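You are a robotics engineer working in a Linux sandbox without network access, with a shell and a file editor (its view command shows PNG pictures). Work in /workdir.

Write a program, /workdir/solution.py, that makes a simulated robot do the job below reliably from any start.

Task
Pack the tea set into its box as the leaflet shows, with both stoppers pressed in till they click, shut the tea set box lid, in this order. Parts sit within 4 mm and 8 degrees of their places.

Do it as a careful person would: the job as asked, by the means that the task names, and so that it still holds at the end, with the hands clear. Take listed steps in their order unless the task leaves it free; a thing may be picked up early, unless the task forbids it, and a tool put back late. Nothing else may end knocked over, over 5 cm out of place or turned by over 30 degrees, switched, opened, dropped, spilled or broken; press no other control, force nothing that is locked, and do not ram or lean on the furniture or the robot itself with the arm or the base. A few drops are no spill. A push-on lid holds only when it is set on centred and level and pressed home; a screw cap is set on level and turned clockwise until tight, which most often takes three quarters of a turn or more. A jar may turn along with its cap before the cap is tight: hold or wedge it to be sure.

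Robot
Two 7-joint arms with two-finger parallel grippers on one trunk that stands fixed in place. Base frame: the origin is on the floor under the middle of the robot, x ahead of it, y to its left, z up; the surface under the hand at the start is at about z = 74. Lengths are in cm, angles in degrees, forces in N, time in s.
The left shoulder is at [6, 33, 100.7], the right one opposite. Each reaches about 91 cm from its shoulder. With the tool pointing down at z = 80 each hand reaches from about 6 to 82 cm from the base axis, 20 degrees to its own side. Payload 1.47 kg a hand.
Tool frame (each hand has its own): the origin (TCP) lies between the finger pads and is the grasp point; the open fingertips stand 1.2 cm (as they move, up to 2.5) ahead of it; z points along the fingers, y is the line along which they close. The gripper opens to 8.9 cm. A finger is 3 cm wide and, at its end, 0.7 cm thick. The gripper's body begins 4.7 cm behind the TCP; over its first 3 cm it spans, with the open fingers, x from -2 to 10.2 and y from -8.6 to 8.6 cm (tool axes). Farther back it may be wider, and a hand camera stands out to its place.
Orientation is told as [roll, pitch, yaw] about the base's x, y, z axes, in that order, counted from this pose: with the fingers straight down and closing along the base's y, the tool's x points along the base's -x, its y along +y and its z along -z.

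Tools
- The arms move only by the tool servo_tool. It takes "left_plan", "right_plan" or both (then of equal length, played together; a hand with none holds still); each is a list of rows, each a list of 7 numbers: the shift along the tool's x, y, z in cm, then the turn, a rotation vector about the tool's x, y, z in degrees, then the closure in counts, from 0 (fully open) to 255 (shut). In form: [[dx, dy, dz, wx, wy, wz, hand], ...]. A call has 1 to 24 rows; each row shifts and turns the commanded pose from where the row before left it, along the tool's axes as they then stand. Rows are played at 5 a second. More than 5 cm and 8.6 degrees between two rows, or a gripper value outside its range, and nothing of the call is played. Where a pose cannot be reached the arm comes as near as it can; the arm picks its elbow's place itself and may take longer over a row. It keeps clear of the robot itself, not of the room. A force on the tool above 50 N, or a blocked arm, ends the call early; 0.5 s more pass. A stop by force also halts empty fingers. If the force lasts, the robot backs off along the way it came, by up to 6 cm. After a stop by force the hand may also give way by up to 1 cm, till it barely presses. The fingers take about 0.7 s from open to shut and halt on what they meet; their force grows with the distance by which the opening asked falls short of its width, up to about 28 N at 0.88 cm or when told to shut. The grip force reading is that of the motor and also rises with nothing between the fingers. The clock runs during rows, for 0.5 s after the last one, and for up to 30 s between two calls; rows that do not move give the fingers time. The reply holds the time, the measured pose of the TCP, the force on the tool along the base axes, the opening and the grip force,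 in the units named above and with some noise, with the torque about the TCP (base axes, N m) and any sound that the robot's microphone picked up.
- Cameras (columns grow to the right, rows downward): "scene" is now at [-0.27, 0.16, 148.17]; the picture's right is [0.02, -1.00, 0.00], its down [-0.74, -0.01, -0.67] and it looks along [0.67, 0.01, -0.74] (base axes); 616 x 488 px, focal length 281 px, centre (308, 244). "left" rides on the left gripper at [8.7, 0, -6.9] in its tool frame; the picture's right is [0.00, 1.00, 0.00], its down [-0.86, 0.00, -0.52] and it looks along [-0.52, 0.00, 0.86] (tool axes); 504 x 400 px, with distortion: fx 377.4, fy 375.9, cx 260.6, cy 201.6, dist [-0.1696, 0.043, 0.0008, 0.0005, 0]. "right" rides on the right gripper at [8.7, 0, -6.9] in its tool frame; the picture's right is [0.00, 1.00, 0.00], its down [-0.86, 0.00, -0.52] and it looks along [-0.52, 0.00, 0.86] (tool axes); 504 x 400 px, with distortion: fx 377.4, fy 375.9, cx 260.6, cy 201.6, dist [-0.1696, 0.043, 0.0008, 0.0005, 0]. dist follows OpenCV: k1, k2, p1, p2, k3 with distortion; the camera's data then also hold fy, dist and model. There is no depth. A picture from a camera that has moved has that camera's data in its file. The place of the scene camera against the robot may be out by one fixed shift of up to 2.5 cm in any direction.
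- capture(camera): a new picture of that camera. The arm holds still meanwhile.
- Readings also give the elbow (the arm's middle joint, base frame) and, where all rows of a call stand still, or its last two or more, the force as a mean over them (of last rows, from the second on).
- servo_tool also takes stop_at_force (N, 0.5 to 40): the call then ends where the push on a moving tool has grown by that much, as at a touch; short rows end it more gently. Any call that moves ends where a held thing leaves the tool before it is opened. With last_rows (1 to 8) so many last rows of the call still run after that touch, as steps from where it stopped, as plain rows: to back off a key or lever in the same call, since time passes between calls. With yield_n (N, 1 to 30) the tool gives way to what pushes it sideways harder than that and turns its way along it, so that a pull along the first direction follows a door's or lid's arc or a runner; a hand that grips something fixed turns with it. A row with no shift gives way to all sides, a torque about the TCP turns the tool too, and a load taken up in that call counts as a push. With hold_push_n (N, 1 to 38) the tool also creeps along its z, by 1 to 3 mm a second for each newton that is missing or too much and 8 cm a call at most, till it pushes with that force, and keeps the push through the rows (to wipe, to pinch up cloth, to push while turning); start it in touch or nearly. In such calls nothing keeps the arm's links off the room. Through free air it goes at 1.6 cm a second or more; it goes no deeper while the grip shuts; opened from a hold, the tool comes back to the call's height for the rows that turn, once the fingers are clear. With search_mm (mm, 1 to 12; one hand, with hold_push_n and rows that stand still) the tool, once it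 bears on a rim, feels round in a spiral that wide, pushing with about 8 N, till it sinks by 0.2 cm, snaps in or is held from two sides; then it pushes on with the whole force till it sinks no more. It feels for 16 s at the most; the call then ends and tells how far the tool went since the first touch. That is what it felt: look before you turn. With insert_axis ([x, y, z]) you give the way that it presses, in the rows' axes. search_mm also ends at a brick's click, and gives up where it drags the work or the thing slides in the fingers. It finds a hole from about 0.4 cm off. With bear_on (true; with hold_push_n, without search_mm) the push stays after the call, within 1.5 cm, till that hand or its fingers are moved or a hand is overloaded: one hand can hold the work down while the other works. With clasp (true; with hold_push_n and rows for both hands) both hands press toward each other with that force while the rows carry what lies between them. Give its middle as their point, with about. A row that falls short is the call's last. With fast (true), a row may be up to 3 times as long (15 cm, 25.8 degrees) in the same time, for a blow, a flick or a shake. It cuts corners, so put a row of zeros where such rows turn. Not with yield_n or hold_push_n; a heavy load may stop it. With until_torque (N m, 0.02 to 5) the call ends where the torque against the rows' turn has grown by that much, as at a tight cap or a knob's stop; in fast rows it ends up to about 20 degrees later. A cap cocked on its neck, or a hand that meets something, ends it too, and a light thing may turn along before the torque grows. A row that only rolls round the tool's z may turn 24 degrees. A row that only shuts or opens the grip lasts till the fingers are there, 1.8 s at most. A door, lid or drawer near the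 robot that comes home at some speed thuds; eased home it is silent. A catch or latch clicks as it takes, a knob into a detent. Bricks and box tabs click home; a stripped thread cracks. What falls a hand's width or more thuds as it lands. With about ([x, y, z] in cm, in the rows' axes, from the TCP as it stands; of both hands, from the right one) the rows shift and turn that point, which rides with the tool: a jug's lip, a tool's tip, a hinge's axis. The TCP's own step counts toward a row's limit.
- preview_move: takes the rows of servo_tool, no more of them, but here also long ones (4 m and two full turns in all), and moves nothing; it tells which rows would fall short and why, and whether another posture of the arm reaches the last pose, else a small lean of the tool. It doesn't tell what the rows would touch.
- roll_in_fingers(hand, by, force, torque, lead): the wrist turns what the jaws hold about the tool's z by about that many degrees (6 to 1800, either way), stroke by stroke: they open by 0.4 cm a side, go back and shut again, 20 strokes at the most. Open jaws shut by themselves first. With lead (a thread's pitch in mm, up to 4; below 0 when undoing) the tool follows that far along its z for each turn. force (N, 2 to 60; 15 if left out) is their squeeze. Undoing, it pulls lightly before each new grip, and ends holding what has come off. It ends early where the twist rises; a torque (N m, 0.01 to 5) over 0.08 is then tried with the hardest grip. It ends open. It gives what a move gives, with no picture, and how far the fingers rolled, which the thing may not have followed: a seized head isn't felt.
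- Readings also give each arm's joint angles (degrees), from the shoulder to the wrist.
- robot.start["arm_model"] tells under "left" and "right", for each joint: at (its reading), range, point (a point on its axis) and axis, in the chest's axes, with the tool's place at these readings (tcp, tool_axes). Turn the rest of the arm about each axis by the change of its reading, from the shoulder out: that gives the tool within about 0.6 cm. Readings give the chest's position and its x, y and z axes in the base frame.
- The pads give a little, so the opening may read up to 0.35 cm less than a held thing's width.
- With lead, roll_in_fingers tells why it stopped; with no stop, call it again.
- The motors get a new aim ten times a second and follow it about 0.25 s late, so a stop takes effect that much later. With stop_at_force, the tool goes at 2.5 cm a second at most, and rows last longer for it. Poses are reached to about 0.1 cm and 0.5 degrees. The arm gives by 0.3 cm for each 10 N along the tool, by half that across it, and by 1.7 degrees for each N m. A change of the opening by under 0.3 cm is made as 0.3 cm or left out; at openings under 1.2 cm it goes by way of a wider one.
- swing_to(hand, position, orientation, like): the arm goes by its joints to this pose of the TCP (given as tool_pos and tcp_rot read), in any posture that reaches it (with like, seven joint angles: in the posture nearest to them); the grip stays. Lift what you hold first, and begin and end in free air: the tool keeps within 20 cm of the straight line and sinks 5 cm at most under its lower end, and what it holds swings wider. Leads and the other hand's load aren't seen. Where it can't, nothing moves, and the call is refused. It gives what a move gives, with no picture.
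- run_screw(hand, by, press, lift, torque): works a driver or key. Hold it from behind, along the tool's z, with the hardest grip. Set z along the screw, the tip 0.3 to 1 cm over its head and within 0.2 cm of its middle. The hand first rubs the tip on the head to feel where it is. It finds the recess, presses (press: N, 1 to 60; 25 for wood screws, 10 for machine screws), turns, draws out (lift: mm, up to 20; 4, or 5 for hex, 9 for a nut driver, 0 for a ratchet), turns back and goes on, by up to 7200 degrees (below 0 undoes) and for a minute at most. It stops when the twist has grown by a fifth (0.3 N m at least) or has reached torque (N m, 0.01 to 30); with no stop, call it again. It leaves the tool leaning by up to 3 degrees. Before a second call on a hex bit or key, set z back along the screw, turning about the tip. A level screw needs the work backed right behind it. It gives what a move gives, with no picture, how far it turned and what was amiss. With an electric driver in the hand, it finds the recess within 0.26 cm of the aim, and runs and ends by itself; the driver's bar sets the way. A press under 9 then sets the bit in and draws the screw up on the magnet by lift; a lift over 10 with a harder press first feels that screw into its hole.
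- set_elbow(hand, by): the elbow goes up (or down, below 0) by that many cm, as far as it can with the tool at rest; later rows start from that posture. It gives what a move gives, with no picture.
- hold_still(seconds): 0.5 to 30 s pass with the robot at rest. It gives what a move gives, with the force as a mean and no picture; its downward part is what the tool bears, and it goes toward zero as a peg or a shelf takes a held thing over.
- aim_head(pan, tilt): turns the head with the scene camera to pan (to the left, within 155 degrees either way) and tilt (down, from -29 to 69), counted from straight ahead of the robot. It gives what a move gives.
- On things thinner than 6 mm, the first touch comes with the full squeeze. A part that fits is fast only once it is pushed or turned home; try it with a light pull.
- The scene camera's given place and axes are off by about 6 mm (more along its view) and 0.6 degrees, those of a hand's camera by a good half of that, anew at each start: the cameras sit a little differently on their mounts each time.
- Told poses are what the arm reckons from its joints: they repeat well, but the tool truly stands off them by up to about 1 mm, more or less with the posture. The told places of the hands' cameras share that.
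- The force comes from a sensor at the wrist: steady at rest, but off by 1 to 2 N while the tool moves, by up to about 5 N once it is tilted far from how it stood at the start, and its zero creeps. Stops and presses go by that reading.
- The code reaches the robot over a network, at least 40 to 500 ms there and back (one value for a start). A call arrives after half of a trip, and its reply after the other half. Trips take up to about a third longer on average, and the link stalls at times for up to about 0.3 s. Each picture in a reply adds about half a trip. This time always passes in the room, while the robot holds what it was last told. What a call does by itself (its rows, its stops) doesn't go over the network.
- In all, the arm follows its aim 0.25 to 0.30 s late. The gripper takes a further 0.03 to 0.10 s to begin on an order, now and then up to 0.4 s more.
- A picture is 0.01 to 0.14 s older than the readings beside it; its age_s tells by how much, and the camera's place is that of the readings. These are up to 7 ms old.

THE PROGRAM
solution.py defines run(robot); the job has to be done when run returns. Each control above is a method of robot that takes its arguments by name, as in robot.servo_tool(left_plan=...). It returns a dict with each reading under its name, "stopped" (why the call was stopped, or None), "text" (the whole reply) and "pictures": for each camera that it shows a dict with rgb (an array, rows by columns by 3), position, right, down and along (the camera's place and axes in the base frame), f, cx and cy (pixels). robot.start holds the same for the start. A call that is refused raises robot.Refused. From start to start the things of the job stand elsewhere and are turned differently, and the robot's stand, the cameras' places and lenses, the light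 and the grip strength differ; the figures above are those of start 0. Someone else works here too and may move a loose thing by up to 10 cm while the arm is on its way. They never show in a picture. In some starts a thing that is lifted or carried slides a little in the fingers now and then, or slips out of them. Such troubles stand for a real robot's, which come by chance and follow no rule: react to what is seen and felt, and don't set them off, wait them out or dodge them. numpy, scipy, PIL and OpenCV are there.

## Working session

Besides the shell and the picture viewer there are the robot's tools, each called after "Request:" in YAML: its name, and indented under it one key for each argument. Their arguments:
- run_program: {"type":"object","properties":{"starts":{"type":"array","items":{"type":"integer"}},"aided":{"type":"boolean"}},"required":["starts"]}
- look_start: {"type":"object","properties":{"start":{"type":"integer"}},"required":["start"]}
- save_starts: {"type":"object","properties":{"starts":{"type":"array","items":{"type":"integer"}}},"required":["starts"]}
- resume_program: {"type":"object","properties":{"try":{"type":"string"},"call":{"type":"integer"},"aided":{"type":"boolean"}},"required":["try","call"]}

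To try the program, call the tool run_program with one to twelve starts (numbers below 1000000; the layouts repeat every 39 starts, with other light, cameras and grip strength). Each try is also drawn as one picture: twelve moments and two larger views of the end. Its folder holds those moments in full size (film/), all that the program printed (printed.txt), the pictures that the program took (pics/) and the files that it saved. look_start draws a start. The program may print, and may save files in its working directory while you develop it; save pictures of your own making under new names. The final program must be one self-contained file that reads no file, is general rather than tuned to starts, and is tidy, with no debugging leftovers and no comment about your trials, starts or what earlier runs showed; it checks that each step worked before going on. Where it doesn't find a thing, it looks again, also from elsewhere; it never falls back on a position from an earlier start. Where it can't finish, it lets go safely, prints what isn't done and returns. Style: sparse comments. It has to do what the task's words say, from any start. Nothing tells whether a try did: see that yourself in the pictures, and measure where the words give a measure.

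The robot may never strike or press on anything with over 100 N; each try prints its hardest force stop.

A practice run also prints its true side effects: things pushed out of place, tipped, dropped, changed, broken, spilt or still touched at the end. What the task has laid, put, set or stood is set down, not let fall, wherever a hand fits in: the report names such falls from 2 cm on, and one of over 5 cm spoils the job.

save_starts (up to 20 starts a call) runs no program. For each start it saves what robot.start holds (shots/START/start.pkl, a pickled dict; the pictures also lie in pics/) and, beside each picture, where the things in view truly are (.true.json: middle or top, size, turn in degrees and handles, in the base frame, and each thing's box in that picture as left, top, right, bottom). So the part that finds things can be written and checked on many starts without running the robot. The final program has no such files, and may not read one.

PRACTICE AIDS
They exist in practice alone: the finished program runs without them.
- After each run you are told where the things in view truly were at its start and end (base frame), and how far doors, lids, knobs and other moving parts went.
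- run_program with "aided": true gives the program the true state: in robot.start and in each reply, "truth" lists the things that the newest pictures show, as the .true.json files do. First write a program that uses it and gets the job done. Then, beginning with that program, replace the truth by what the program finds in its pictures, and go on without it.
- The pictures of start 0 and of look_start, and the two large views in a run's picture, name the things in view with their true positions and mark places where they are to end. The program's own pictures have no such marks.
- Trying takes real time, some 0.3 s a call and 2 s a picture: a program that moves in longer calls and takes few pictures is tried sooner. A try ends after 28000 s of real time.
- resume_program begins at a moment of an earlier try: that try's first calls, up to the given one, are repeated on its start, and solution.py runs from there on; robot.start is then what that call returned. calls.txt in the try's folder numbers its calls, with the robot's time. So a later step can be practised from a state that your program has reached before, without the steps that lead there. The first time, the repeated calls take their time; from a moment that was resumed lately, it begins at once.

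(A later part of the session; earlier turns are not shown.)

```bash
cd /workdir; ls; ls src dev; wc -l src/*.py; cat src/a_models.py
```

```text
dev
pics
runs
shots
solution.py
src
start0
dev:
ba.py
ba2.py
cal0.pkl
cam.py
close.py
col.py
data.py
exp_common.py
k0.py
kin.py
lay.py
lay2.py
lay3.py
lib0.py
m0.png
m1.png
m2.png
m3.png
mk.py
mont.py
mont2.py
ortho.py
side.py
side2.py
tdet.py
v.png
v2.png

src:
a_models.py
b_arm.py
c_vision.py
d_world.py
  259 src/a_models.py
  106 src/b_arm.py
  299 src/c_vision.py
   13 src/d_world.py
  677 total
"""Pack the tea set into its box as the leaflet shows, then shut the lid.

Units are cm, degrees and N. A tool state is (x, y, z, heading, tilt): the TCP, the compass
direction of the hand's camera side, and how far the fingers swing up toward that side.
"""
import itertools
from dataclasses import dataclass, field

import cv2
import numpy as np
from scipy import ndimage
from scipy.optimize import minimize
from scipy.sparse.csgraph import dijkstra
from scipy.spatial.transform import Rotation

TABLE = 74.0
UP = np.array([0.0, 0.0, 1.0])
DOWN = np.diag([-1.0, 1.0, -1.0])
SIDES = {'left': 1, 'right': -1}


# ---------------------------------------------------------------- geometry

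def sin(a):
    return np.sin(np.radians(a))


def cos(a):
    return np.cos(np.radians(a))


def wrap(a, period=360):
    return (a + period / 2) % period - period / 2


def bearing(v):
    return np.degrees(np.arctan2(v[..., 1], v[..., 0]))


def norm(v):
    return np.linalg.norm(v, axis=-1)


def grid(*axes):
    return np.stack(np.meshgrid(*axes, indexing='ij'), -1).reshape(-1, len(axes)).astype(float)


def frame(position=(0, 0, 0), turn=(0, 0, 0)):
    """4x4 transform from a position and a rotation vector, or a turn about z."""
    T = np.eye(4)
    T[:3, 3] = position
    T[:3, :3] = cv2.Rodrigues(np.radians(UP * turn if np.isscalar(turn) else np.array(turn, float)))[0]
    return T


def apply(T, points):
    return np.asarray(points, float) @ np.swapaxes(T[..., :3, :3], -1, -2) + (
        T[:3, 3] if T.ndim == 2 else T[:, None, :3, 3])


def inverse(T):
    return np.linalg.inv(T)


def yaw_of(T):
    return float(bearing(T[:2, 0]))


def lean_of(T):
    return float(np.degrees(np.arccos(np.clip(T[2, 2], -1, 1))))


def tool_frame(state):
    state = np.asarray(state, float)
    ch, sh, ct, st = cos(state[..., 3]), sin(state[..., 3]), cos(state[..., 4]), sin(state[..., 4])
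    T = np.zeros(state.shape[:-1] + (4, 4))
    T[..., :3, 0] = np.stack([ch * ct, sh * ct, st], -1)
    T[..., :3, 1] = np.stack([sh, -ch, 0 * sh], -1)
    T[..., :3, 2] = np.stack([ch * st, sh * st, -ct], -1)
    T[..., :3, 3] = state[..., :3]
    T[..., 3, 3] = 1
    return T


def shifted(state, by):
    out = np.array(state, float)
    out[..., :3] += by
    return out


def backed_off(state, distance):
    return shifted(state, -distance * tool_frame(state)[..., :3, 2])


def between(a, b, step, turn):
    """States after a up to b, no farther apart than step and turn."""
    d = np.subtract(b, a)
    n = int(np.ceil(max(norm(d[:3]) / step, norm(d[3:]) / turn, 1e-6)))
    return a + np.arange(1, n + 1)[:, None] / n * d


def circle(r, z, n=32, centre=(0, 0)):
    a = np.arange(n) * 360 / n
    return np.c_[centre[0] + r * cos(a), centre[1] + r * sin(a), np.full(n, z)]


def outline(corners, step=None, closed=True):
    """Edge samples (point, tangent) along a polygon whose inside lies to its left."""
    corners = np.array(corners, float)
    if step is None:
        tangent = np.roll(corners, -1, 0) - np.roll(corners, 1, 0) if closed else np.gradient(corners, axis=0)
        return np.stack([corners, tangent / norm(tangent)[:, None]], 1)
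    ends = zip(corners, np.roll(corners, -1, 0) if closed else corners[1:])
    return np.array([(a + (b - a) * (i + 0.5) / n, (b - a) / norm(b - a)) for a, b in ends
                     for n in [int(np.ceil(norm(b - a) / step))] for i in range(n)])


def rectangle(x0, x1, y0, y1, z):
    return np.array([(x0, y0, z), (x1, y0, z), (x1, y1, z), (x0, y1, z)], float)


def cuboid(T, x, y, z):
    """A convex solid as six planes (normal, offset)."""
    normals = np.r_[T[:3, :3].T, -T[:3, :3].T]
    return np.c_[normals, normals @ T[:3, 3] + [x[1], y[1], z[1], -x[0], -y[0], -z[0]]]


# ---------------------------------------------------------------- the things

# Tints are log(green / red) and log(green / blue), counted from the table's.
TINTS = {'celadon': (0.21, 0.07), 'orange': (-0.58, 0.48), 'clay': (-0.27, 0.12),
         'bamboo': (-0.26, 0.48), 'black': (-0.02, -0.01), 'white': (-0.03, 0.06)}
NO_EDGES = np.zeros((0, 2, 3))


@dataclass(eq=False)
class Kind:
    name: str
    colour: str
    profile: list               # (radius, height) from the foot up
    width: float                # between the pads
    tips: float                 # height of the fingertips over the foot
    contact: float              # height at which the pads bear
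    rings: list = ()            # (radius, height) of edges inside the silhouette
    marks: np.ndarray = None    # edges that show how it is turned
    period: int = 0             # turn after which it looks the same, 0 if round
    askew: tuple = None         # allowed headings of the grip against its x axis
    lobes: list = ()            # (x, radius, foot, top) of what stands out from the body
    cloud: np.ndarray = None

    def __post_init__(self):
        self.r, self.z = np.array(self.profile, float).T
        self.radius, self.height = self.r.max(), self.z.max()
        self.round = self.cloud is None
        if self.round:
            self.cloud = np.vstack([circle(r, z, 56) for r, z in self.profile])
        self.inner = np.concatenate([NO_EDGES] + [outline(circle(r, z)) for r, z in self.rings])
        self.marks = NO_EDGES if self.marks is None else self.marks


def pot_marks():
    handle = [(-3.7, 0.45, 3.6), (-5.0, 0.42, 3.2), (-5.4, 0, 2.8), (-5.0, -0.42, 3.2), (-3.7, -0.45, 3.6)]
    return np.r_[outline(handle, 0.25, False), outline(circle(0.32, 4.4, 10, (4.5, 0)))]


def pitcher_marks():
    a = np.linspace(-60, 60, 41)
    r = 2.55 + 0.53 * np.clip(1.04 - np.hypot(a, 5) / 42, 0, 1) ** 1.5
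    return outline(np.c_[-r * cos(a), -r * sin(a), np.full(41, 5.2)], closed=False)


def pet_marks():
    corners = [(1.38, 0, 2.4), (0.72, 0.52, 2.45), (0.52, 0.72, 2.45)]
    return outline(np.vstack([apply(frame(turn=a), corners) for a in range(0, 360, 90)]), 0.3)


def caddy(colour):
    return Kind(f'{colour} caddy', colour, [(1.9, 0), (2.5, 0.6), (2.75, 1.1), (2.75, 3.2), (2.6, 3.7),
                                            (2.0, 4.5), (1.95, 5.0)], 5.45, 2.7, 3.1, [(1.6, 5.0)])


def stopper(colour):
    return Kind(f'{colour} stopper', colour, [(1.3, 0), (1.55, 0.9), (2.05, 0.95), (2.05, 2.0), (1.9, 2.2)],
                4.05, 1.05, 1.8)


POT = Kind('pot', 'celadon', [(1.9, 0), (2.6, 0.45), (3.2, 1.15), (3.55, 1.9), (3.62, 2.5), (3.35, 3.4),
                              (2.8, 4.15), (2.1, 4.8)], 7.2, 2.3, 2.55, [(1.75, 4.6)], pot_marks(), 360,
           (0, 15, -15, 30, -30, 180, 165, -165, 150, -150), [(-4.6, 0.9, 1.2, 4.0), (4.0, 1.0, 2.0, 4.6)])
PITCHER = Kind('pitcher', 'celadon', [(1.7, 0), (2.4, 0.5), (2.85, 1.2), (2.9, 1.8), (2.8, 2.6), (2.52, 4.2),
                                      (2.55, 5.2)], 5.2, 4.2, 4.9, [(2.45, 5.2)], pitcher_marks(), 360,
               (0, 20, -20, 40, -40, 180, 160, -160, 140, -140))
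STRAINER = Kind('strainer', 'celadon', [(1.8, 0), (1.98, 0.95), (2.92, 1.0), (2.95, 2.4)], 5.9, 1.2, 2.0,
                [(2.7, 2.4), (1.7, 0.3)])
POT_LID = Kind('pot lid', 'celadon', [(1.55, 0), (1.6, 0.65), (1.95, 0.7), (2.0, 0.9), (1.7, 1.2), (0.4, 1.5),
                                      (0.55, 2.15), (0.4, 2.55), (0.1, 2.7)], 1.15, 1.6, 2.15, (),
               outline(circle(0.17, 1.4, 8, (0.85, 0))), 360)
CUP = Kind('cup', 'celadon', [(1.4, 0), (2.0, 0.7), (2.35, 1.5), (2.42, 2.4), (2.55, 2.75), (2.5, 2.9)],
           5.05, 1.95, 2.7, [(2.25, 2.85)])
PET = Kind('tea pet', 'orange', [(1.3, 0), (1.85, 0.45), (2.05, 0.9), (2.05, 1.6), (1.8, 2.1), (1.1, 2.45)],
           4.0, 1.05, 1.45, (), pet_marks(), 90)
REST = Kind('lid rest', 'clay', [(1.55, 0), (1.7, 0.3), (1.7, 0.9), (1.4, 1.6), (1.55, 2.6)], 3.1, 1.4, 2.3,
            [(1.1, 2.6)])
SCOOP = Kind('scoop', 'bamboo', [(1.5, 0), (1.5, 1.5)], 3.0, 0.65, 1.25, period=180, askew=(0, 180),
             lobes=[(x, 1.7, 0, 1.5) for x in (-4.4, -2.2, 2.2, 4.4)],
             cloud=np.array([(x, 1.5 * cos(a), 1.5 - 1.5 * sin(a)) for x in (-5.5, 5.5) for a in range(0, 181, 15)]))
WHITE_CADDY, BLACK_CADDY = caddy('white'), caddy('black')
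WHITE_STOPPER, BLACK_STOPPER = stopper('white'), stopper('black')

# The box: origin on the table under its middle, y toward the hinge.
HALF_X, HALF_Y, RIM, FOAM = 18.2, 11.2, 3.7, 3.38
LID_DEPTH, LID_OPEN, TAB_WIDTH = 4.5, 108, 3.2


@dataclass(eq=False)
class Seat:
    kind: Kind
    at: tuple                   # of the part's foot, in the box or on its host
    radius: float = 0           # of the pocket
    host: Kind = None


SEATS = [Seat(WHITE_CADDY, (13.7, 6, 0.8), 2.865), Seat(BLACK_CADDY, (-13.7, 6, 0.8), 2.865),
         Seat(PITCHER, (6.1, 6, 0.8), 3.03), Seat(POT, (-3, 6, 0.8), 3.785),
         Seat(WHITE_STOPPER, (0, 0, 4.2), host=WHITE_CADDY), Seat(BLACK_STOPPER, (0, 0, 4.2), host=BLACK_CADDY),
         Seat(STRAINER, (0, 0, 4.2), host=PITCHER), Seat(POT_LID, (0, 0, 4.15), host=POT),
         Seat(REST, (12, -0.9, 2.2), 1.82), Seat(SCOOP, (0.5, -1.3, 2.8)), Seat(PET, (-12, -0.9, 2.2), 2.16),
         *[Seat(CUP, (5.85 * (i - 2.5), -7.1, 1.9), 2.48) for i in range(6)]]
KINDS = list(dict.fromkeys(seat.kind for seat in SEATS))


def box_edges():
    pockets = np.concatenate([outline(circle(s.radius, FOAM, 40, s.at)) for s in SEATS if s.radius])
    slot = (np.abs(pockets[:, 0, 0] + 3) < 4) & (np.abs(pockets[:, 0, 1] - 6) < 1.5)
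    border = rectangle(0.35 - HALF_X, HALF_X - 0.35, 0.35 - HALF_Y, HALF_Y - 0.35, FOAM)
    return np.r_[pockets[~slot], outline(rectangle(-5.14, 6.14, -2.94, 0.34, FOAM), 0.4),
                 outline([(-6.9, 7.05, FOAM), (-9.1, 7.05, FOAM), (-9.1, 4.95, FOAM), (-6.9, 4.95, FOAM)], 0.4, False)]


BOX_EDGES = box_edges()


def lid_frame(box, angle):
    """Origin on the hinge, y away from it along the lid, z out through the lid's top."""
    return box @ frame((0, HALF_Y, RIM), (-angle, 0, 0)) @ frame(turn=180)


@dataclass(eq=False)
class Part:
    kind: Kind
    pose: np.ndarray
    votes: dict = field(default_factory=dict)
    weight: float = 0           # how well its place was seen
    turn_weight: float = 0      # how well its turn was seen
    seat: Seat = None

    @property
    def at(self):
        return self.pose[:3, 3]
```

```bash
cd /workdir; cat src/b_arm.py; cat src/d_world.py
```

```text
# ---------------------------------------------------------------- the arms

OPEN = 8.88
CAMERA = np.array([[0, -0.856, -0.517, 8.7], [1, 0, 0, 0], [0, -0.517, 0.856, -6.9], [0, 0, 0, 1]])


def tip_ahead(opening):
    return float(np.interp(opening, [0, 1.88, 3.68, 5.4, 7.2, OPEN], [2.45, 2.52, 2.45, 2.21, 1.8, 1.21]))


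def finger_balls(opening):
    """Balls (x, y, z, radius) that fill both fingers, in the tool frame."""
    y, tip = opening / 2, tip_ahead(opening)
    elbow = np.array([np.interp(opening, [0, 3.7, OPEN], [4.0, 5.6, 7.4]), tip - 7.6])
    knuckle = np.array([y + 1.2, tip - 4.7])
    balls = [(x, y + 0.35, tip - h, 0.38) for x in (-1.25, 0, 1.25) for h in (0.35, 1.3, 2.4, 3.6)]
    balls += [(x, y + 0.85, tip - h, 0.42) for x in (-0.5, 0.5) for h in (1.25, 2.2, 3.2)]
    balls += [(x, *knuckle, 1.0) for x in (-0.6, 0.6)]
    balls += [(0, *(knuckle + elbow) / 2, 1.5), (0, *elbow, 1.7)]
    return np.r_[balls, np.multiply(balls, [1, -1, 1, 1])]


BODY_BALLS = np.array([(0.2, y, -7.2, 3.1) for y in (-2.6, 0, 2.6)] +
                      [(0, y, z, 4.0) for y in (-1.4, 1.4) for z in (-10.5, -13.5)] +
                      [(0, 0, z, 4.9) for z in (-17, -21, -25)] +
                      [(-4.6, 0, -9.3, 2.4), (-4.6, 0, -11.2, 2.4), (9.2, 0, -8.5, 2.5), (6.3, 0, -10.5, 1.6)])


class Chain:
    """Kinematics of one arm, solved for the posture with the elbow up."""

    def __init__(self, start, side):
        model = start['arm_model'][side]
        chest = frame(start['chest position'])
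        chest[:3, :3] = np.transpose(start['chest axes'])
        self.rest, self.range = np.radians(model['at']), np.radians(model['range'])
        self.points = apply(chest, model['point'])
        self.axes = np.array(model['axis']) @ chest[:3, :3].T
        self.axes /= norm(self.axes)[:, None]
        self.cross = np.array([np.cross(np.eye(3), a) for a in self.axes])
        self.tcp = apply(chest, model['tcp'])
        self.tool = Rotation.from_matrix(chest[:3, :3] @ np.transpose(model['tool_axes'])).as_matrix()
        self.shoulder = self.points[0]

    def forward(self, q):
        turn = (q - self.rest)[..., None, None]
        steps = np.eye(3) + np.sin(turn) * self.cross + (1 - np.cos(turn)) * (self.cross @ self.cross)
        R, t = np.tile(np.eye(3), (len(q), 1, 1)), np.zeros((len(q), 3))
        points, axes = np.empty((2, len(q), 7, 3))
        for i in range(7):
            points[:, i], axes[:, i] = R @ self.points[i] + t, R @ self.axes[i]
            R = R @ steps[:, i]
            t = points[:, i] - R @ self.points[i]
        return R @ self.tcp + t, R @ self.tool, points, axes

    def azimuth(self, states):
        wrist = backed_off(states, 24.7)[..., :3] - self.shoulder
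        return np.degrees(np.arctan2(wrist[..., 1], np.maximum(wrist[..., 0], 3)))

    def unwound(self, states):
        """The same states, with the heading that the last joint can reach without a full turn."""
        states, azimuth = np.array(states, float), self.azimuth(states)
        states[..., 3] = azimuth + wrap(states[..., 3] - azimuth)
        return states

    def guess(self, states, T):
        upper, fore, offset = 29.77, 35.12, 7.6
        azimuth = self.azimuth(states)
        wrist = T[:, :3, 3] - 24.7 * T[:, :3, 2] - self.shoulder
        lean = np.arctan2(T[:, 0, 2] * cos(azimuth) + T[:, 1, 2] * sin(azimuth), -T[:, 2, 2])
        out, up = norm(wrist[:, :2]) - offset * np.cos(lean), wrist[:, 2] - offset * np.sin(lean)
        d = np.clip(np.hypot(out, up), 14, 64)
        q = np.zeros((len(T), 7))
        q[:, 0] = np.radians(azimuth) * self.axes[0, 2]
        q[:, 1] = np.arctan2(out, up) - np.arccos((upper**2 + d**2 - fore**2) / (2 * upper * d)) - 0.177
        q[:, 3] = np.pi + 0.4 - np.arccos((upper**2 + fore**2 - d**2) / (2 * upper * fore))
        q[:, 5] = np.pi - lean - q[:, 1] - q[:, 3]
        q[:, 6] = np.radians(azimuth - states[:, 3]) * np.sign(self.axes[6] @ self.tool[:, 2])
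        return q

    def solve(self, states):
        """Joint angles for the states, and whether each is well within the arm's range."""
        T = tool_frame(states)
        q = self.guess(states, T)
        for _ in range(10):
            tcp, R, points, axes = self.forward(q)
            error = np.c_[(T[:, :3, 3] - tcp) / 30,
                          Rotation.from_matrix(T[:, :3, :3] @ R.transpose(0, 2, 1)).as_rotvec()]
            if np.abs(error).max() < 1e-3:
                break
            J = np.concatenate([np.cross(axes, tcp[:, None] - points) / 30, axes], 2)
            J[:, 2] = 0
            step = np.linalg.solve(J @ J.transpose(0, 2, 1) + 5e-4 * np.eye(7), J @ error[..., None])[..., 0]
            q += step * np.minimum(1, 0.5 / (np.abs(step).max(1, keepdims=True) + 1e-9))
        inside = (q > self.range[:, 0] + 0.12) & (q < self.range[:, 1] - 0.12)
        return q, (norm(error) < 0.005) & inside.all(1) & (q[:, 3] > 0.62)

    def balls(self, q):
        """Balls along the upper arm, forearm and wrist."""
        points = self.forward(q)[2]
        share = np.linspace(0, 1, 8)[:, None]
        centres = np.concatenate([points[:, None, 1] + share[3:] * (points[:, None, 3] - points[:, None, 1]),
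                                  points[:, None, 3] + share[1:] * (points[:, None, 5] - points[:, None, 3])], 1)
        return centres, np.full(centres.shape[1], 6.5)


# ---------------------------------------------------------------- the room

def box_solids(box, angle):
    lid, length, wall = lid_frame(box, angle), 2 * HALF_Y, 0.45
    across, deep = (-HALF_X, HALF_X), (0, LID_DEPTH)
    return [cuboid(box, across, (-HALF_Y, HALF_Y), (0, FOAM - 0.02)),
            cuboid(lid, across, (0, length), (LID_DEPTH - wall, LID_DEPTH)),
            cuboid(lid, across, (0, wall), deep), cuboid(lid, across, (length - wall, length), deep),
            cuboid(lid, (-HALF_X, wall - HALF_X), (0, length), deep),
            cuboid(lid, (HALF_X - wall, HALF_X), (0, length), deep),
            cuboid(lid, (-1.6, 1.6), (length, length + 1.9), (0, 0.6))]
```

```bash
cd /workdir; cat src/c_vision.py
```

```text
# ---------------------------------------------------------------- seeing

class View:
    """One picture with its camera. tone holds two tints and the log of the brightness."""

    def __init__(self, picture, balance=(0, 0)):
        self.told = frame(picture['position'])
        self.told[:3, :3] = Rotation.from_matrix(
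            np.transpose([picture['right'], picture['down'], picture['along']])).as_matrix()
        self.pose = self.told
        self.focal = np.array([picture['f'], picture.get('fy', picture['f'])])
        self.centre = np.array([picture['cx'], picture['cy']]) - 0.5
        self.dist = np.array(picture.get('dist', np.zeros(5)), float)
        rgb = cv2.GaussianBlur(picture['rgb'].astype(np.float32), (0, 0), 0.8) + 10
        red, green, blue = np.log(rgb).transpose(2, 0, 1)
        self.tone = np.dstack([green - red - balance[0], green - blue - balance[1],
                               np.log(rgb.mean(2))]).astype(np.float32)
        self.size = np.array(red.shape[::-1])
        self.covered = np.zeros(red.shape, np.float32)
        self.solids = []

    def mount(self, eye):
        self.pose = self.told @ frame(eye[:3], eye[3:6])

    @property
    def position(self):
        return self.pose[:3, 3]

    def depth(self, points):
        return (points - self.position) @ self.pose[:3, 2]

    def scale(self, points):
        return self.focal[0] / np.maximum(self.depth(points), 1)

    def project(self, points):
        local = (points - self.position) @ self.pose[:3, :3]
        xy = local[..., :2] / np.maximum(local[..., 2:], 0.5)
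        r2 = np.minimum((xy**2).sum(-1, keepdims=True), 2)
        k1, k2, p1, p2, k3 = self.dist
        skew = 2 * xy.prod(-1, keepdims=True) * [p1, p2] + (r2 + 2 * xy**2) * [p2, p1]
        return (xy * (1 + r2 * (k1 + r2 * (k2 + r2 * k3))) + skew) * self.focal + self.centre

    def point_at(self, pixels, z):
        xy = (np.reshape(pixels, (-1, 1, 2)) - self.centre) / self.focal
        xy = cv2.undistortPoints(xy, np.eye(3), self.dist)[:, 0]
        rays = np.c_[xy, np.ones(len(xy))] @ self.pose[:3, :3].T
        return self.position + rays * (z - self.position[2]) / np.minimum(rays[:, 2:], -0.05)

    def sample(self, pixels, image=None, outside=np.nan):
        image = self.tone if image is None else image
        flat = np.ascontiguousarray(pixels, np.float32).reshape(-1, 2)
        rows = np.resize(flat, (len(flat) // 256 + 1, 256, 2)).astype(np.float32)
        values = cv2.remap(image, rows, None, cv2.INTER_LINEAR, borderValue=(outside,) * 4)
        return values.reshape((-1,) + image.shape[2:])[:len(flat)].reshape(pixels.shape[:-1] + image.shape[2:])

    def cover_balls(self, centres, radii):
        near = self.depth(centres) > radii + 0.5
        for pixel, r in zip(self.project(centres[near]), radii[near] * self.scale(centres[near])):
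            cv2.circle(self.covered, tuple(pixel.astype(int).tolist()), int(r), 1, -1)

    def paint(self, points, image, value=1, grow=0):
        if self.depth(points).min() > 1:
            hull = cv2.convexHull(self.project(points).round().astype(np.int32))
            cv2.fillConvexPoly(image, hull, value)
            if grow:
                cv2.polylines(image, [hull], True, value, 2 * grow)

    def shows(self, points):
        return (self.sample(self.project(points), self.covered, 1) < 0.5) & in_sight(self.position, points, self.solids)


def in_sight(eye, points, solids):
    clear = np.ones(points.shape[:-1], bool)
    for planes in solids:
        start = points @ planes[:, :3].T - planes[:, 3]
        end = eye @ planes[:, :3].T - planes[:, 3]
        share = start / (start - end + 1e-9)
        enter = np.where(start > 0, np.where(end > 0, 2, share), 0).max(-1)
        leave = np.where(end > 0, share, 1).min(-1)
        clear &= enter >= leave
    return clear


def step_size(difference):
    return norm(difference * [2.5, 2.0, 1.0])


def silhouette(view, kind, pose, n=56):
    """Edge samples of the part's outline as this view sees it, in the part's frame."""
    pixels = view.project(apply(pose, kind.cloud))
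    hull = cv2.convexHull(pixels.astype(np.float32), clockwise=True, returnPoints=False)[:, 0]
    hull = np.r_[hull, hull[0]]
    run = np.r_[0, np.cumsum(norm(np.diff(pixels[hull], axis=0)))]
    at = (np.arange(n) + 0.5) * run[-1] / n
    i = np.searchsorted(run, at) - 1
    a, b = kind.cloud[hull[i]], kind.cloud[hull[i + 1]]
    points = a + (b - a) * ((at - run[i]) / (run[i + 1] - run[i]))[:, None]
    real = norm(points[:, :2]) < np.interp(points[:, 2], kind.z, kind.r) + 0.05 if kind.round else at > 0
    return np.stack([points, (b - a) / norm(b - a)[:, None]], 1)[real]


def on_screen(view, edges, pose):
    """Pixels and outward normals of edge samples, for one pose or a stack of them."""
    pixels = view.project(apply(pose, edges[:, 0]))
    along = view.project(apply(pose, edges[:, 0] + 0.01 * edges[:, 1])) - pixels
    return pixels, along[..., ::-1] * [-1, 1] / (norm(along)[..., None] + 1e-9)


def contrast(view, pixels, normals, reach):
    return np.nan_to_num(step_size(view.sample(pixels - reach * normals) - view.sample(pixels + reach * normals)))


def find_edges(view, edges, pose, span, brighter_outside=False):
    """For each sample, where within span cm of it the picture has a step."""
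    points = apply(pose, edges[:, 0])
    pixels, normals = on_screen(view, edges, pose)
    reach = max(2.0, span * float(np.median(view.scale(points))))
    offsets = np.arange(-np.ceil(2 * reach) - 3, np.ceil(2 * reach) + 4) / 2
    lines = view.sample(pixels[:, None] + normals[:, None] * offsets[:, None])
    change = lines[:, 4:] - lines[:, :-4]
    strength = np.nan_to_num(change[..., 2] if brighter_outside else step_size(change))
    offsets = offsets[2:-2]
    peak = (strength[:, 1:-1] >= strength[:, 2:]) & (strength[:, 1:-1] > strength[:, :-2])
    merit = peak * np.minimum(strength[:, 1:-1], 0.3) * np.exp(-0.7 * (offsets[1:-1] / reach)**2)
    best, rows = merit.argmax(1) + 1, np.arange(len(edges))
    before, top, after = (strength[rows, best + k] for k in (-1, 0, 1))
    offset = offsets[best] + 0.25 * (before - after) / np.minimum(before - 2 * top + after, -1e-6)
    shown = view.shows(points)
    found = shown & (merit.max(1) > 0) & (top > 0.04)
    return edges[found, 0], (pixels + normals * offset[:, None])[found], normals[found], shown.sum()


def misfit(view, pose, found):
    points, pixels, normals, _ = found
    return ((view.project(apply(pose, points)) - pixels) * normals).sum(1)


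def adjust(residuals, x, spread, softness):
    """Robust least squares; spread tells how far each unknown is expected to be from zero."""
    free = np.flatnonzero(spread)
    for _ in range(3):
        r = residuals(x)
        J = np.transpose([(residuals(x + 0.01 * np.eye(len(x))[i]) - r) / 0.01 for i in free])
        weighted = J.T / (1 + (r / softness)**2) / softness**2 / 4
        prior = np.asarray(spread, float)[free]**-2
        x = x.copy()
        x[free] -= np.linalg.solve(weighted @ J + np.diag(prior), weighted @ r + prior * x[free])
    return x


def fit(view, edges_at, pose, spread, spans, brighter_outside=False, axes=None):
    """Move a pose onto the picture's edges. Gives the pose and the share of edges that agree.

    spread holds three shifts and three turns, along the given axes or those of the pose.
    """
    basis = frame(pose[:3, 3])
    basis[:3, :3] = (pose if axes is None else axes)[:3, :3]
    offset = inverse(basis) @ pose

    def moved(x):
        return basis @ frame(x[:3], x[3:]) @ offset

    x = np.zeros(6)
    for span in spans:
        found = find_edges(view, edges_at(moved(x)), moved(x), span, brighter_outside)
        if len(found[0]) < 8:
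            return pose, 0.0
        softness = max(0.5, 0.25 * span * float(view.scale(moved(x)[:3, 3])))
        x = adjust(lambda y: misfit(view, moved(y), found), x, spread, softness)
    tolerance = max(0.9, 0.07 * float(view.scale(moved(x)[:3, 3])))
    return moved(x), float((np.abs(misfit(view, moved(x), found)) < tolerance).sum() / max(found[3], 16))


def fit_part(view, kind, pose, spread, spans, marks=False, axes=None):
    def edges_at(T):
        return np.r_[silhouette(view, kind, T), kind.marks if marks else NO_EDGES]
    return fit(view, edges_at, pose, spread, spans, axes=axes)


def turn_of(view, kind, pose):
    """The pose turned so that the part's marks lie on edges, and how clear a match that is."""
    turns = np.arange(0, kind.period, 2.0)
    poses = pose @ np.array([frame(turn=a) for a in turns])
    pixels, normals = on_screen(view, kind.marks, poses)
    reach = max(1.2, 0.08 * float(view.scale(pose[:3, 3])))
    shown = view.shows(apply(poses, kind.marks[:, 0]))
    if kind is POT_LID:
        hole = view.sample(pixels.mean(1))[:, 2]
        around = view.sample(pixels + 1.5 * reach * normals)[..., 2]
        score = np.nan_to_num(np.sort(around, 1)[:, 1] - hole) * shown.all(1)
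    else:
        score = (np.minimum(contrast(view, pixels, normals, reach) / 0.3, 1) * shown).mean(1)
    score = ndimage.gaussian_filter1d(score, 1, mode='wrap')
    best = score.argmax()
    rival = score[np.abs(wrap(turns - turns[best], kind.period)) > 20].max()
    return poses[best], float(score[best] - rival)


def tint_distance(tone, colour):
    return norm((tone[..., :2] - TINTS[colour]) * [1, 0.8])


def likeness(view, kind, pose):
    """From 0 to 1, how much the picture shows this kind at this pose, and the share of it in view."""
    edges = silhouette(view, kind, pose)
    pixels, normals = on_screen(view, edges, pose)
    shown = view.shows(apply(pose, edges[:, 0]))
    if shown.sum() < 12:
        return 0.0, 0.0
    pixels, normals, scale = pixels[shown], normals[shown], float(view.scale(pose[:3, 3]))
    reach = max(1.6, 0.1 * scale)
    sharp = np.clip(contrast(view, pixels, normals, reach) / 0.16, 0, 1).mean()
    inside = view.sample(pixels[:, None] - normals[:, None] * np.array([0.3, 0.45, 0.6])[:, None] * scale)
    outside = view.sample(pixels + normals * max(3.5, 0.35 * scale))
    far = view.sample(pixels + normals * 1.3 * scale)
    inside, outside, far = (np.nan_to_num(t, nan=4.0) for t in (inside, outside, far))
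    tinted = tint_distance(inside, kind.colour) < 0.075 + 0.3 * norm(np.array(TINTS[kind.colour]))
    lighter = inside[..., 2] - np.percentile(far[:, 2], 60)
    if kind.colour == 'black':
        tinted &= lighter < -0.2
    elif kind.colour == 'white':
        tinted &= (lighter > 0.1) | ((lighter > -0.25) & (inside[..., 1] - far[:, 1:2] > 0.03))
    bare = (norm(outside[:, :2]) < 0.1) & (np.abs(outside[:, 2] - far[:, 2]) < 0.4)
    score = sharp * min(1, tinted.mean() / 0.8) * min(1, bare.mean() / 0.8)
    if kind in (CUP, PITCHER, STRAINER):
        middle = np.nanmedian(view.sample(view.project(apply(pose, circle(0.7, 0.3, 12)))), 0)
        steep = view.position[2] - TABLE > 1.4 * norm((view.position - pose[:3, 3])[:2])
        if steep and (middle[0] < 0.07 and abs(middle[1]) < 0.08 and middle[2] > np.median(inside[..., 2])) != (kind is STRAINER):
            score *= 0.7
    return float(score), float(shown.mean())


def blobs(view):
    """(colour, table point, direction) for each patch that could be a part."""
    tone = cv2.GaussianBlur(view.tone, (0, 0), 1.2)
    scale = float(view.scale(view.point_at(view.centre, TABLE)[0]))
    shrink = max(1.0, scale / 2)
    small = cv2.resize(np.clip(40 * tone[..., 2], 0, 255).astype(np.uint8), None, fx=1 / shrink, fy=1 / shrink)
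    lighter = tone[..., 2] - cv2.resize(cv2.medianBlur(small, 25), tuple(view.size.tolist())) / 40
    nearest = np.argmin([tint_distance(tone, c) for c in list(TINTS)[:4]] + [norm(tone[..., :2])], 0)
    masks = {c: (nearest == i) & (tint_distance(tone, c) < 0.25) for i, c in enumerate(list(TINTS)[:4])}
    masks['black'] = (nearest == 4) & (lighter < -0.25)
    masks['white'] = (nearest == 4) & ((lighter > 0.14) | ((tone[..., 1] > 0.045) & (lighter > -0.1)))
    found = []
    for colour, mask in masks.items():
        mask = cv2.morphologyEx((mask & (view.covered == 0)).astype(np.uint8), cv2.MORPH_OPEN, np.ones((3, 3)))
        holes, count = ndimage.label(mask == 0)
        mask[(np.bincount(holes.ravel(), minlength=count + 1) < 16 * scale**2)[holes]] = 1
        depth = cv2.GaussianBlur(cv2.distanceTransform(np.pad(mask, 1), cv2.DIST_L2, 5)[1:-1, 1:-1], (0, 0), 1.5)
        peaks = np.argwhere((depth == ndimage.maximum_filter(depth, int(2 * scale))) & (depth > 0.6 * scale)
                            & (depth < 6 * scale))
        labels, taken = ndimage.label(mask)[0], []
        for row, column in sorted(peaks.tolist(), key=lambda p: -depth[p[0], p[1]]):
            point, turn = view.point_at([column, row], TABLE + 1.8)[0], 0.0
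            if colour == 'bamboo':
                patch = view.point_at(np.argwhere(labels == labels[row, column])[::5, ::-1], TABLE + 1)
                if len(patch) < 5 or norm(np.ptp(patch, axis=0)) > 18:
                    continue
                point, turn = patch.mean(0), bearing(np.linalg.eigh(np.cov(patch[:, :2].T))[1][:, 1])
            if view.shows(point[None])[0] and all(norm(point - other) > 2.5 for other in taken):
                taken.append(point)
                found.append((colour, point, turn))
    return found


def settle(view, kind, point, turn=0.0, reach=1.2):
    """The pose on the table near a point at which this kind fits best."""
    foot = view.point_at(view.project(point), TABLE + kind.height / 2)[0] * [1, 1, 0] + UP * TABLE
    pose = frame(foot, turn)
    edges = silhouette(view, kind, pose, 32)
    poses = np.array([frame(shift) for shift in grid(*[np.linspace(-reach, reach, 11)] * 2, [0])]) @ pose
    pixels, normals = on_screen(view, edges, poses)
    width = max(2.0, 0.2 * float(view.scale(foot)))
    score = np.minimum(contrast(view, pixels, normals, width), 0.3) * view.shows(apply(pose, edges[:, 0]))
    spread = (1, 1, 0, 0, 0, 0 if kind.round else 10)
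    return fit_part(view, kind, poses[score.sum(1).argmax()], spread, (0.4, 0.2, 0.15))


def detect(view):
    """Parts that stand on the table: for each, {kind: (score, pose)} and the share in view."""
    groups = []
    for colour, point, turn in blobs(view):
        options, share = {}, 0
        for kind in KINDS:
            if kind.colour == colour:
                pose, agree = settle(view, kind, point, turn)
                score, shown = likeness(view, kind, pose)
                if shown > 0.55 and score * agree > 0.3:
                    options[kind], share = (score * agree * min(1, shown / 0.8), pose), max(share, shown)
        if options:
            groups.append((options, share, max(options, key=lambda k: options[k][0])))
    kept = []
    for options, share, kind in sorted(groups, key=lambda g: -g[0][g[2]][0] - 0.15 * g[2].radius):
        score, pose = options[kind]
        if score > 0.5 and all(norm((pose - o[k][1])[:2, 3]) > 0.85 * (kind.radius + k.radius) for o, _, k in kept):
            kept.append((options, share, kind))
    return kept
```

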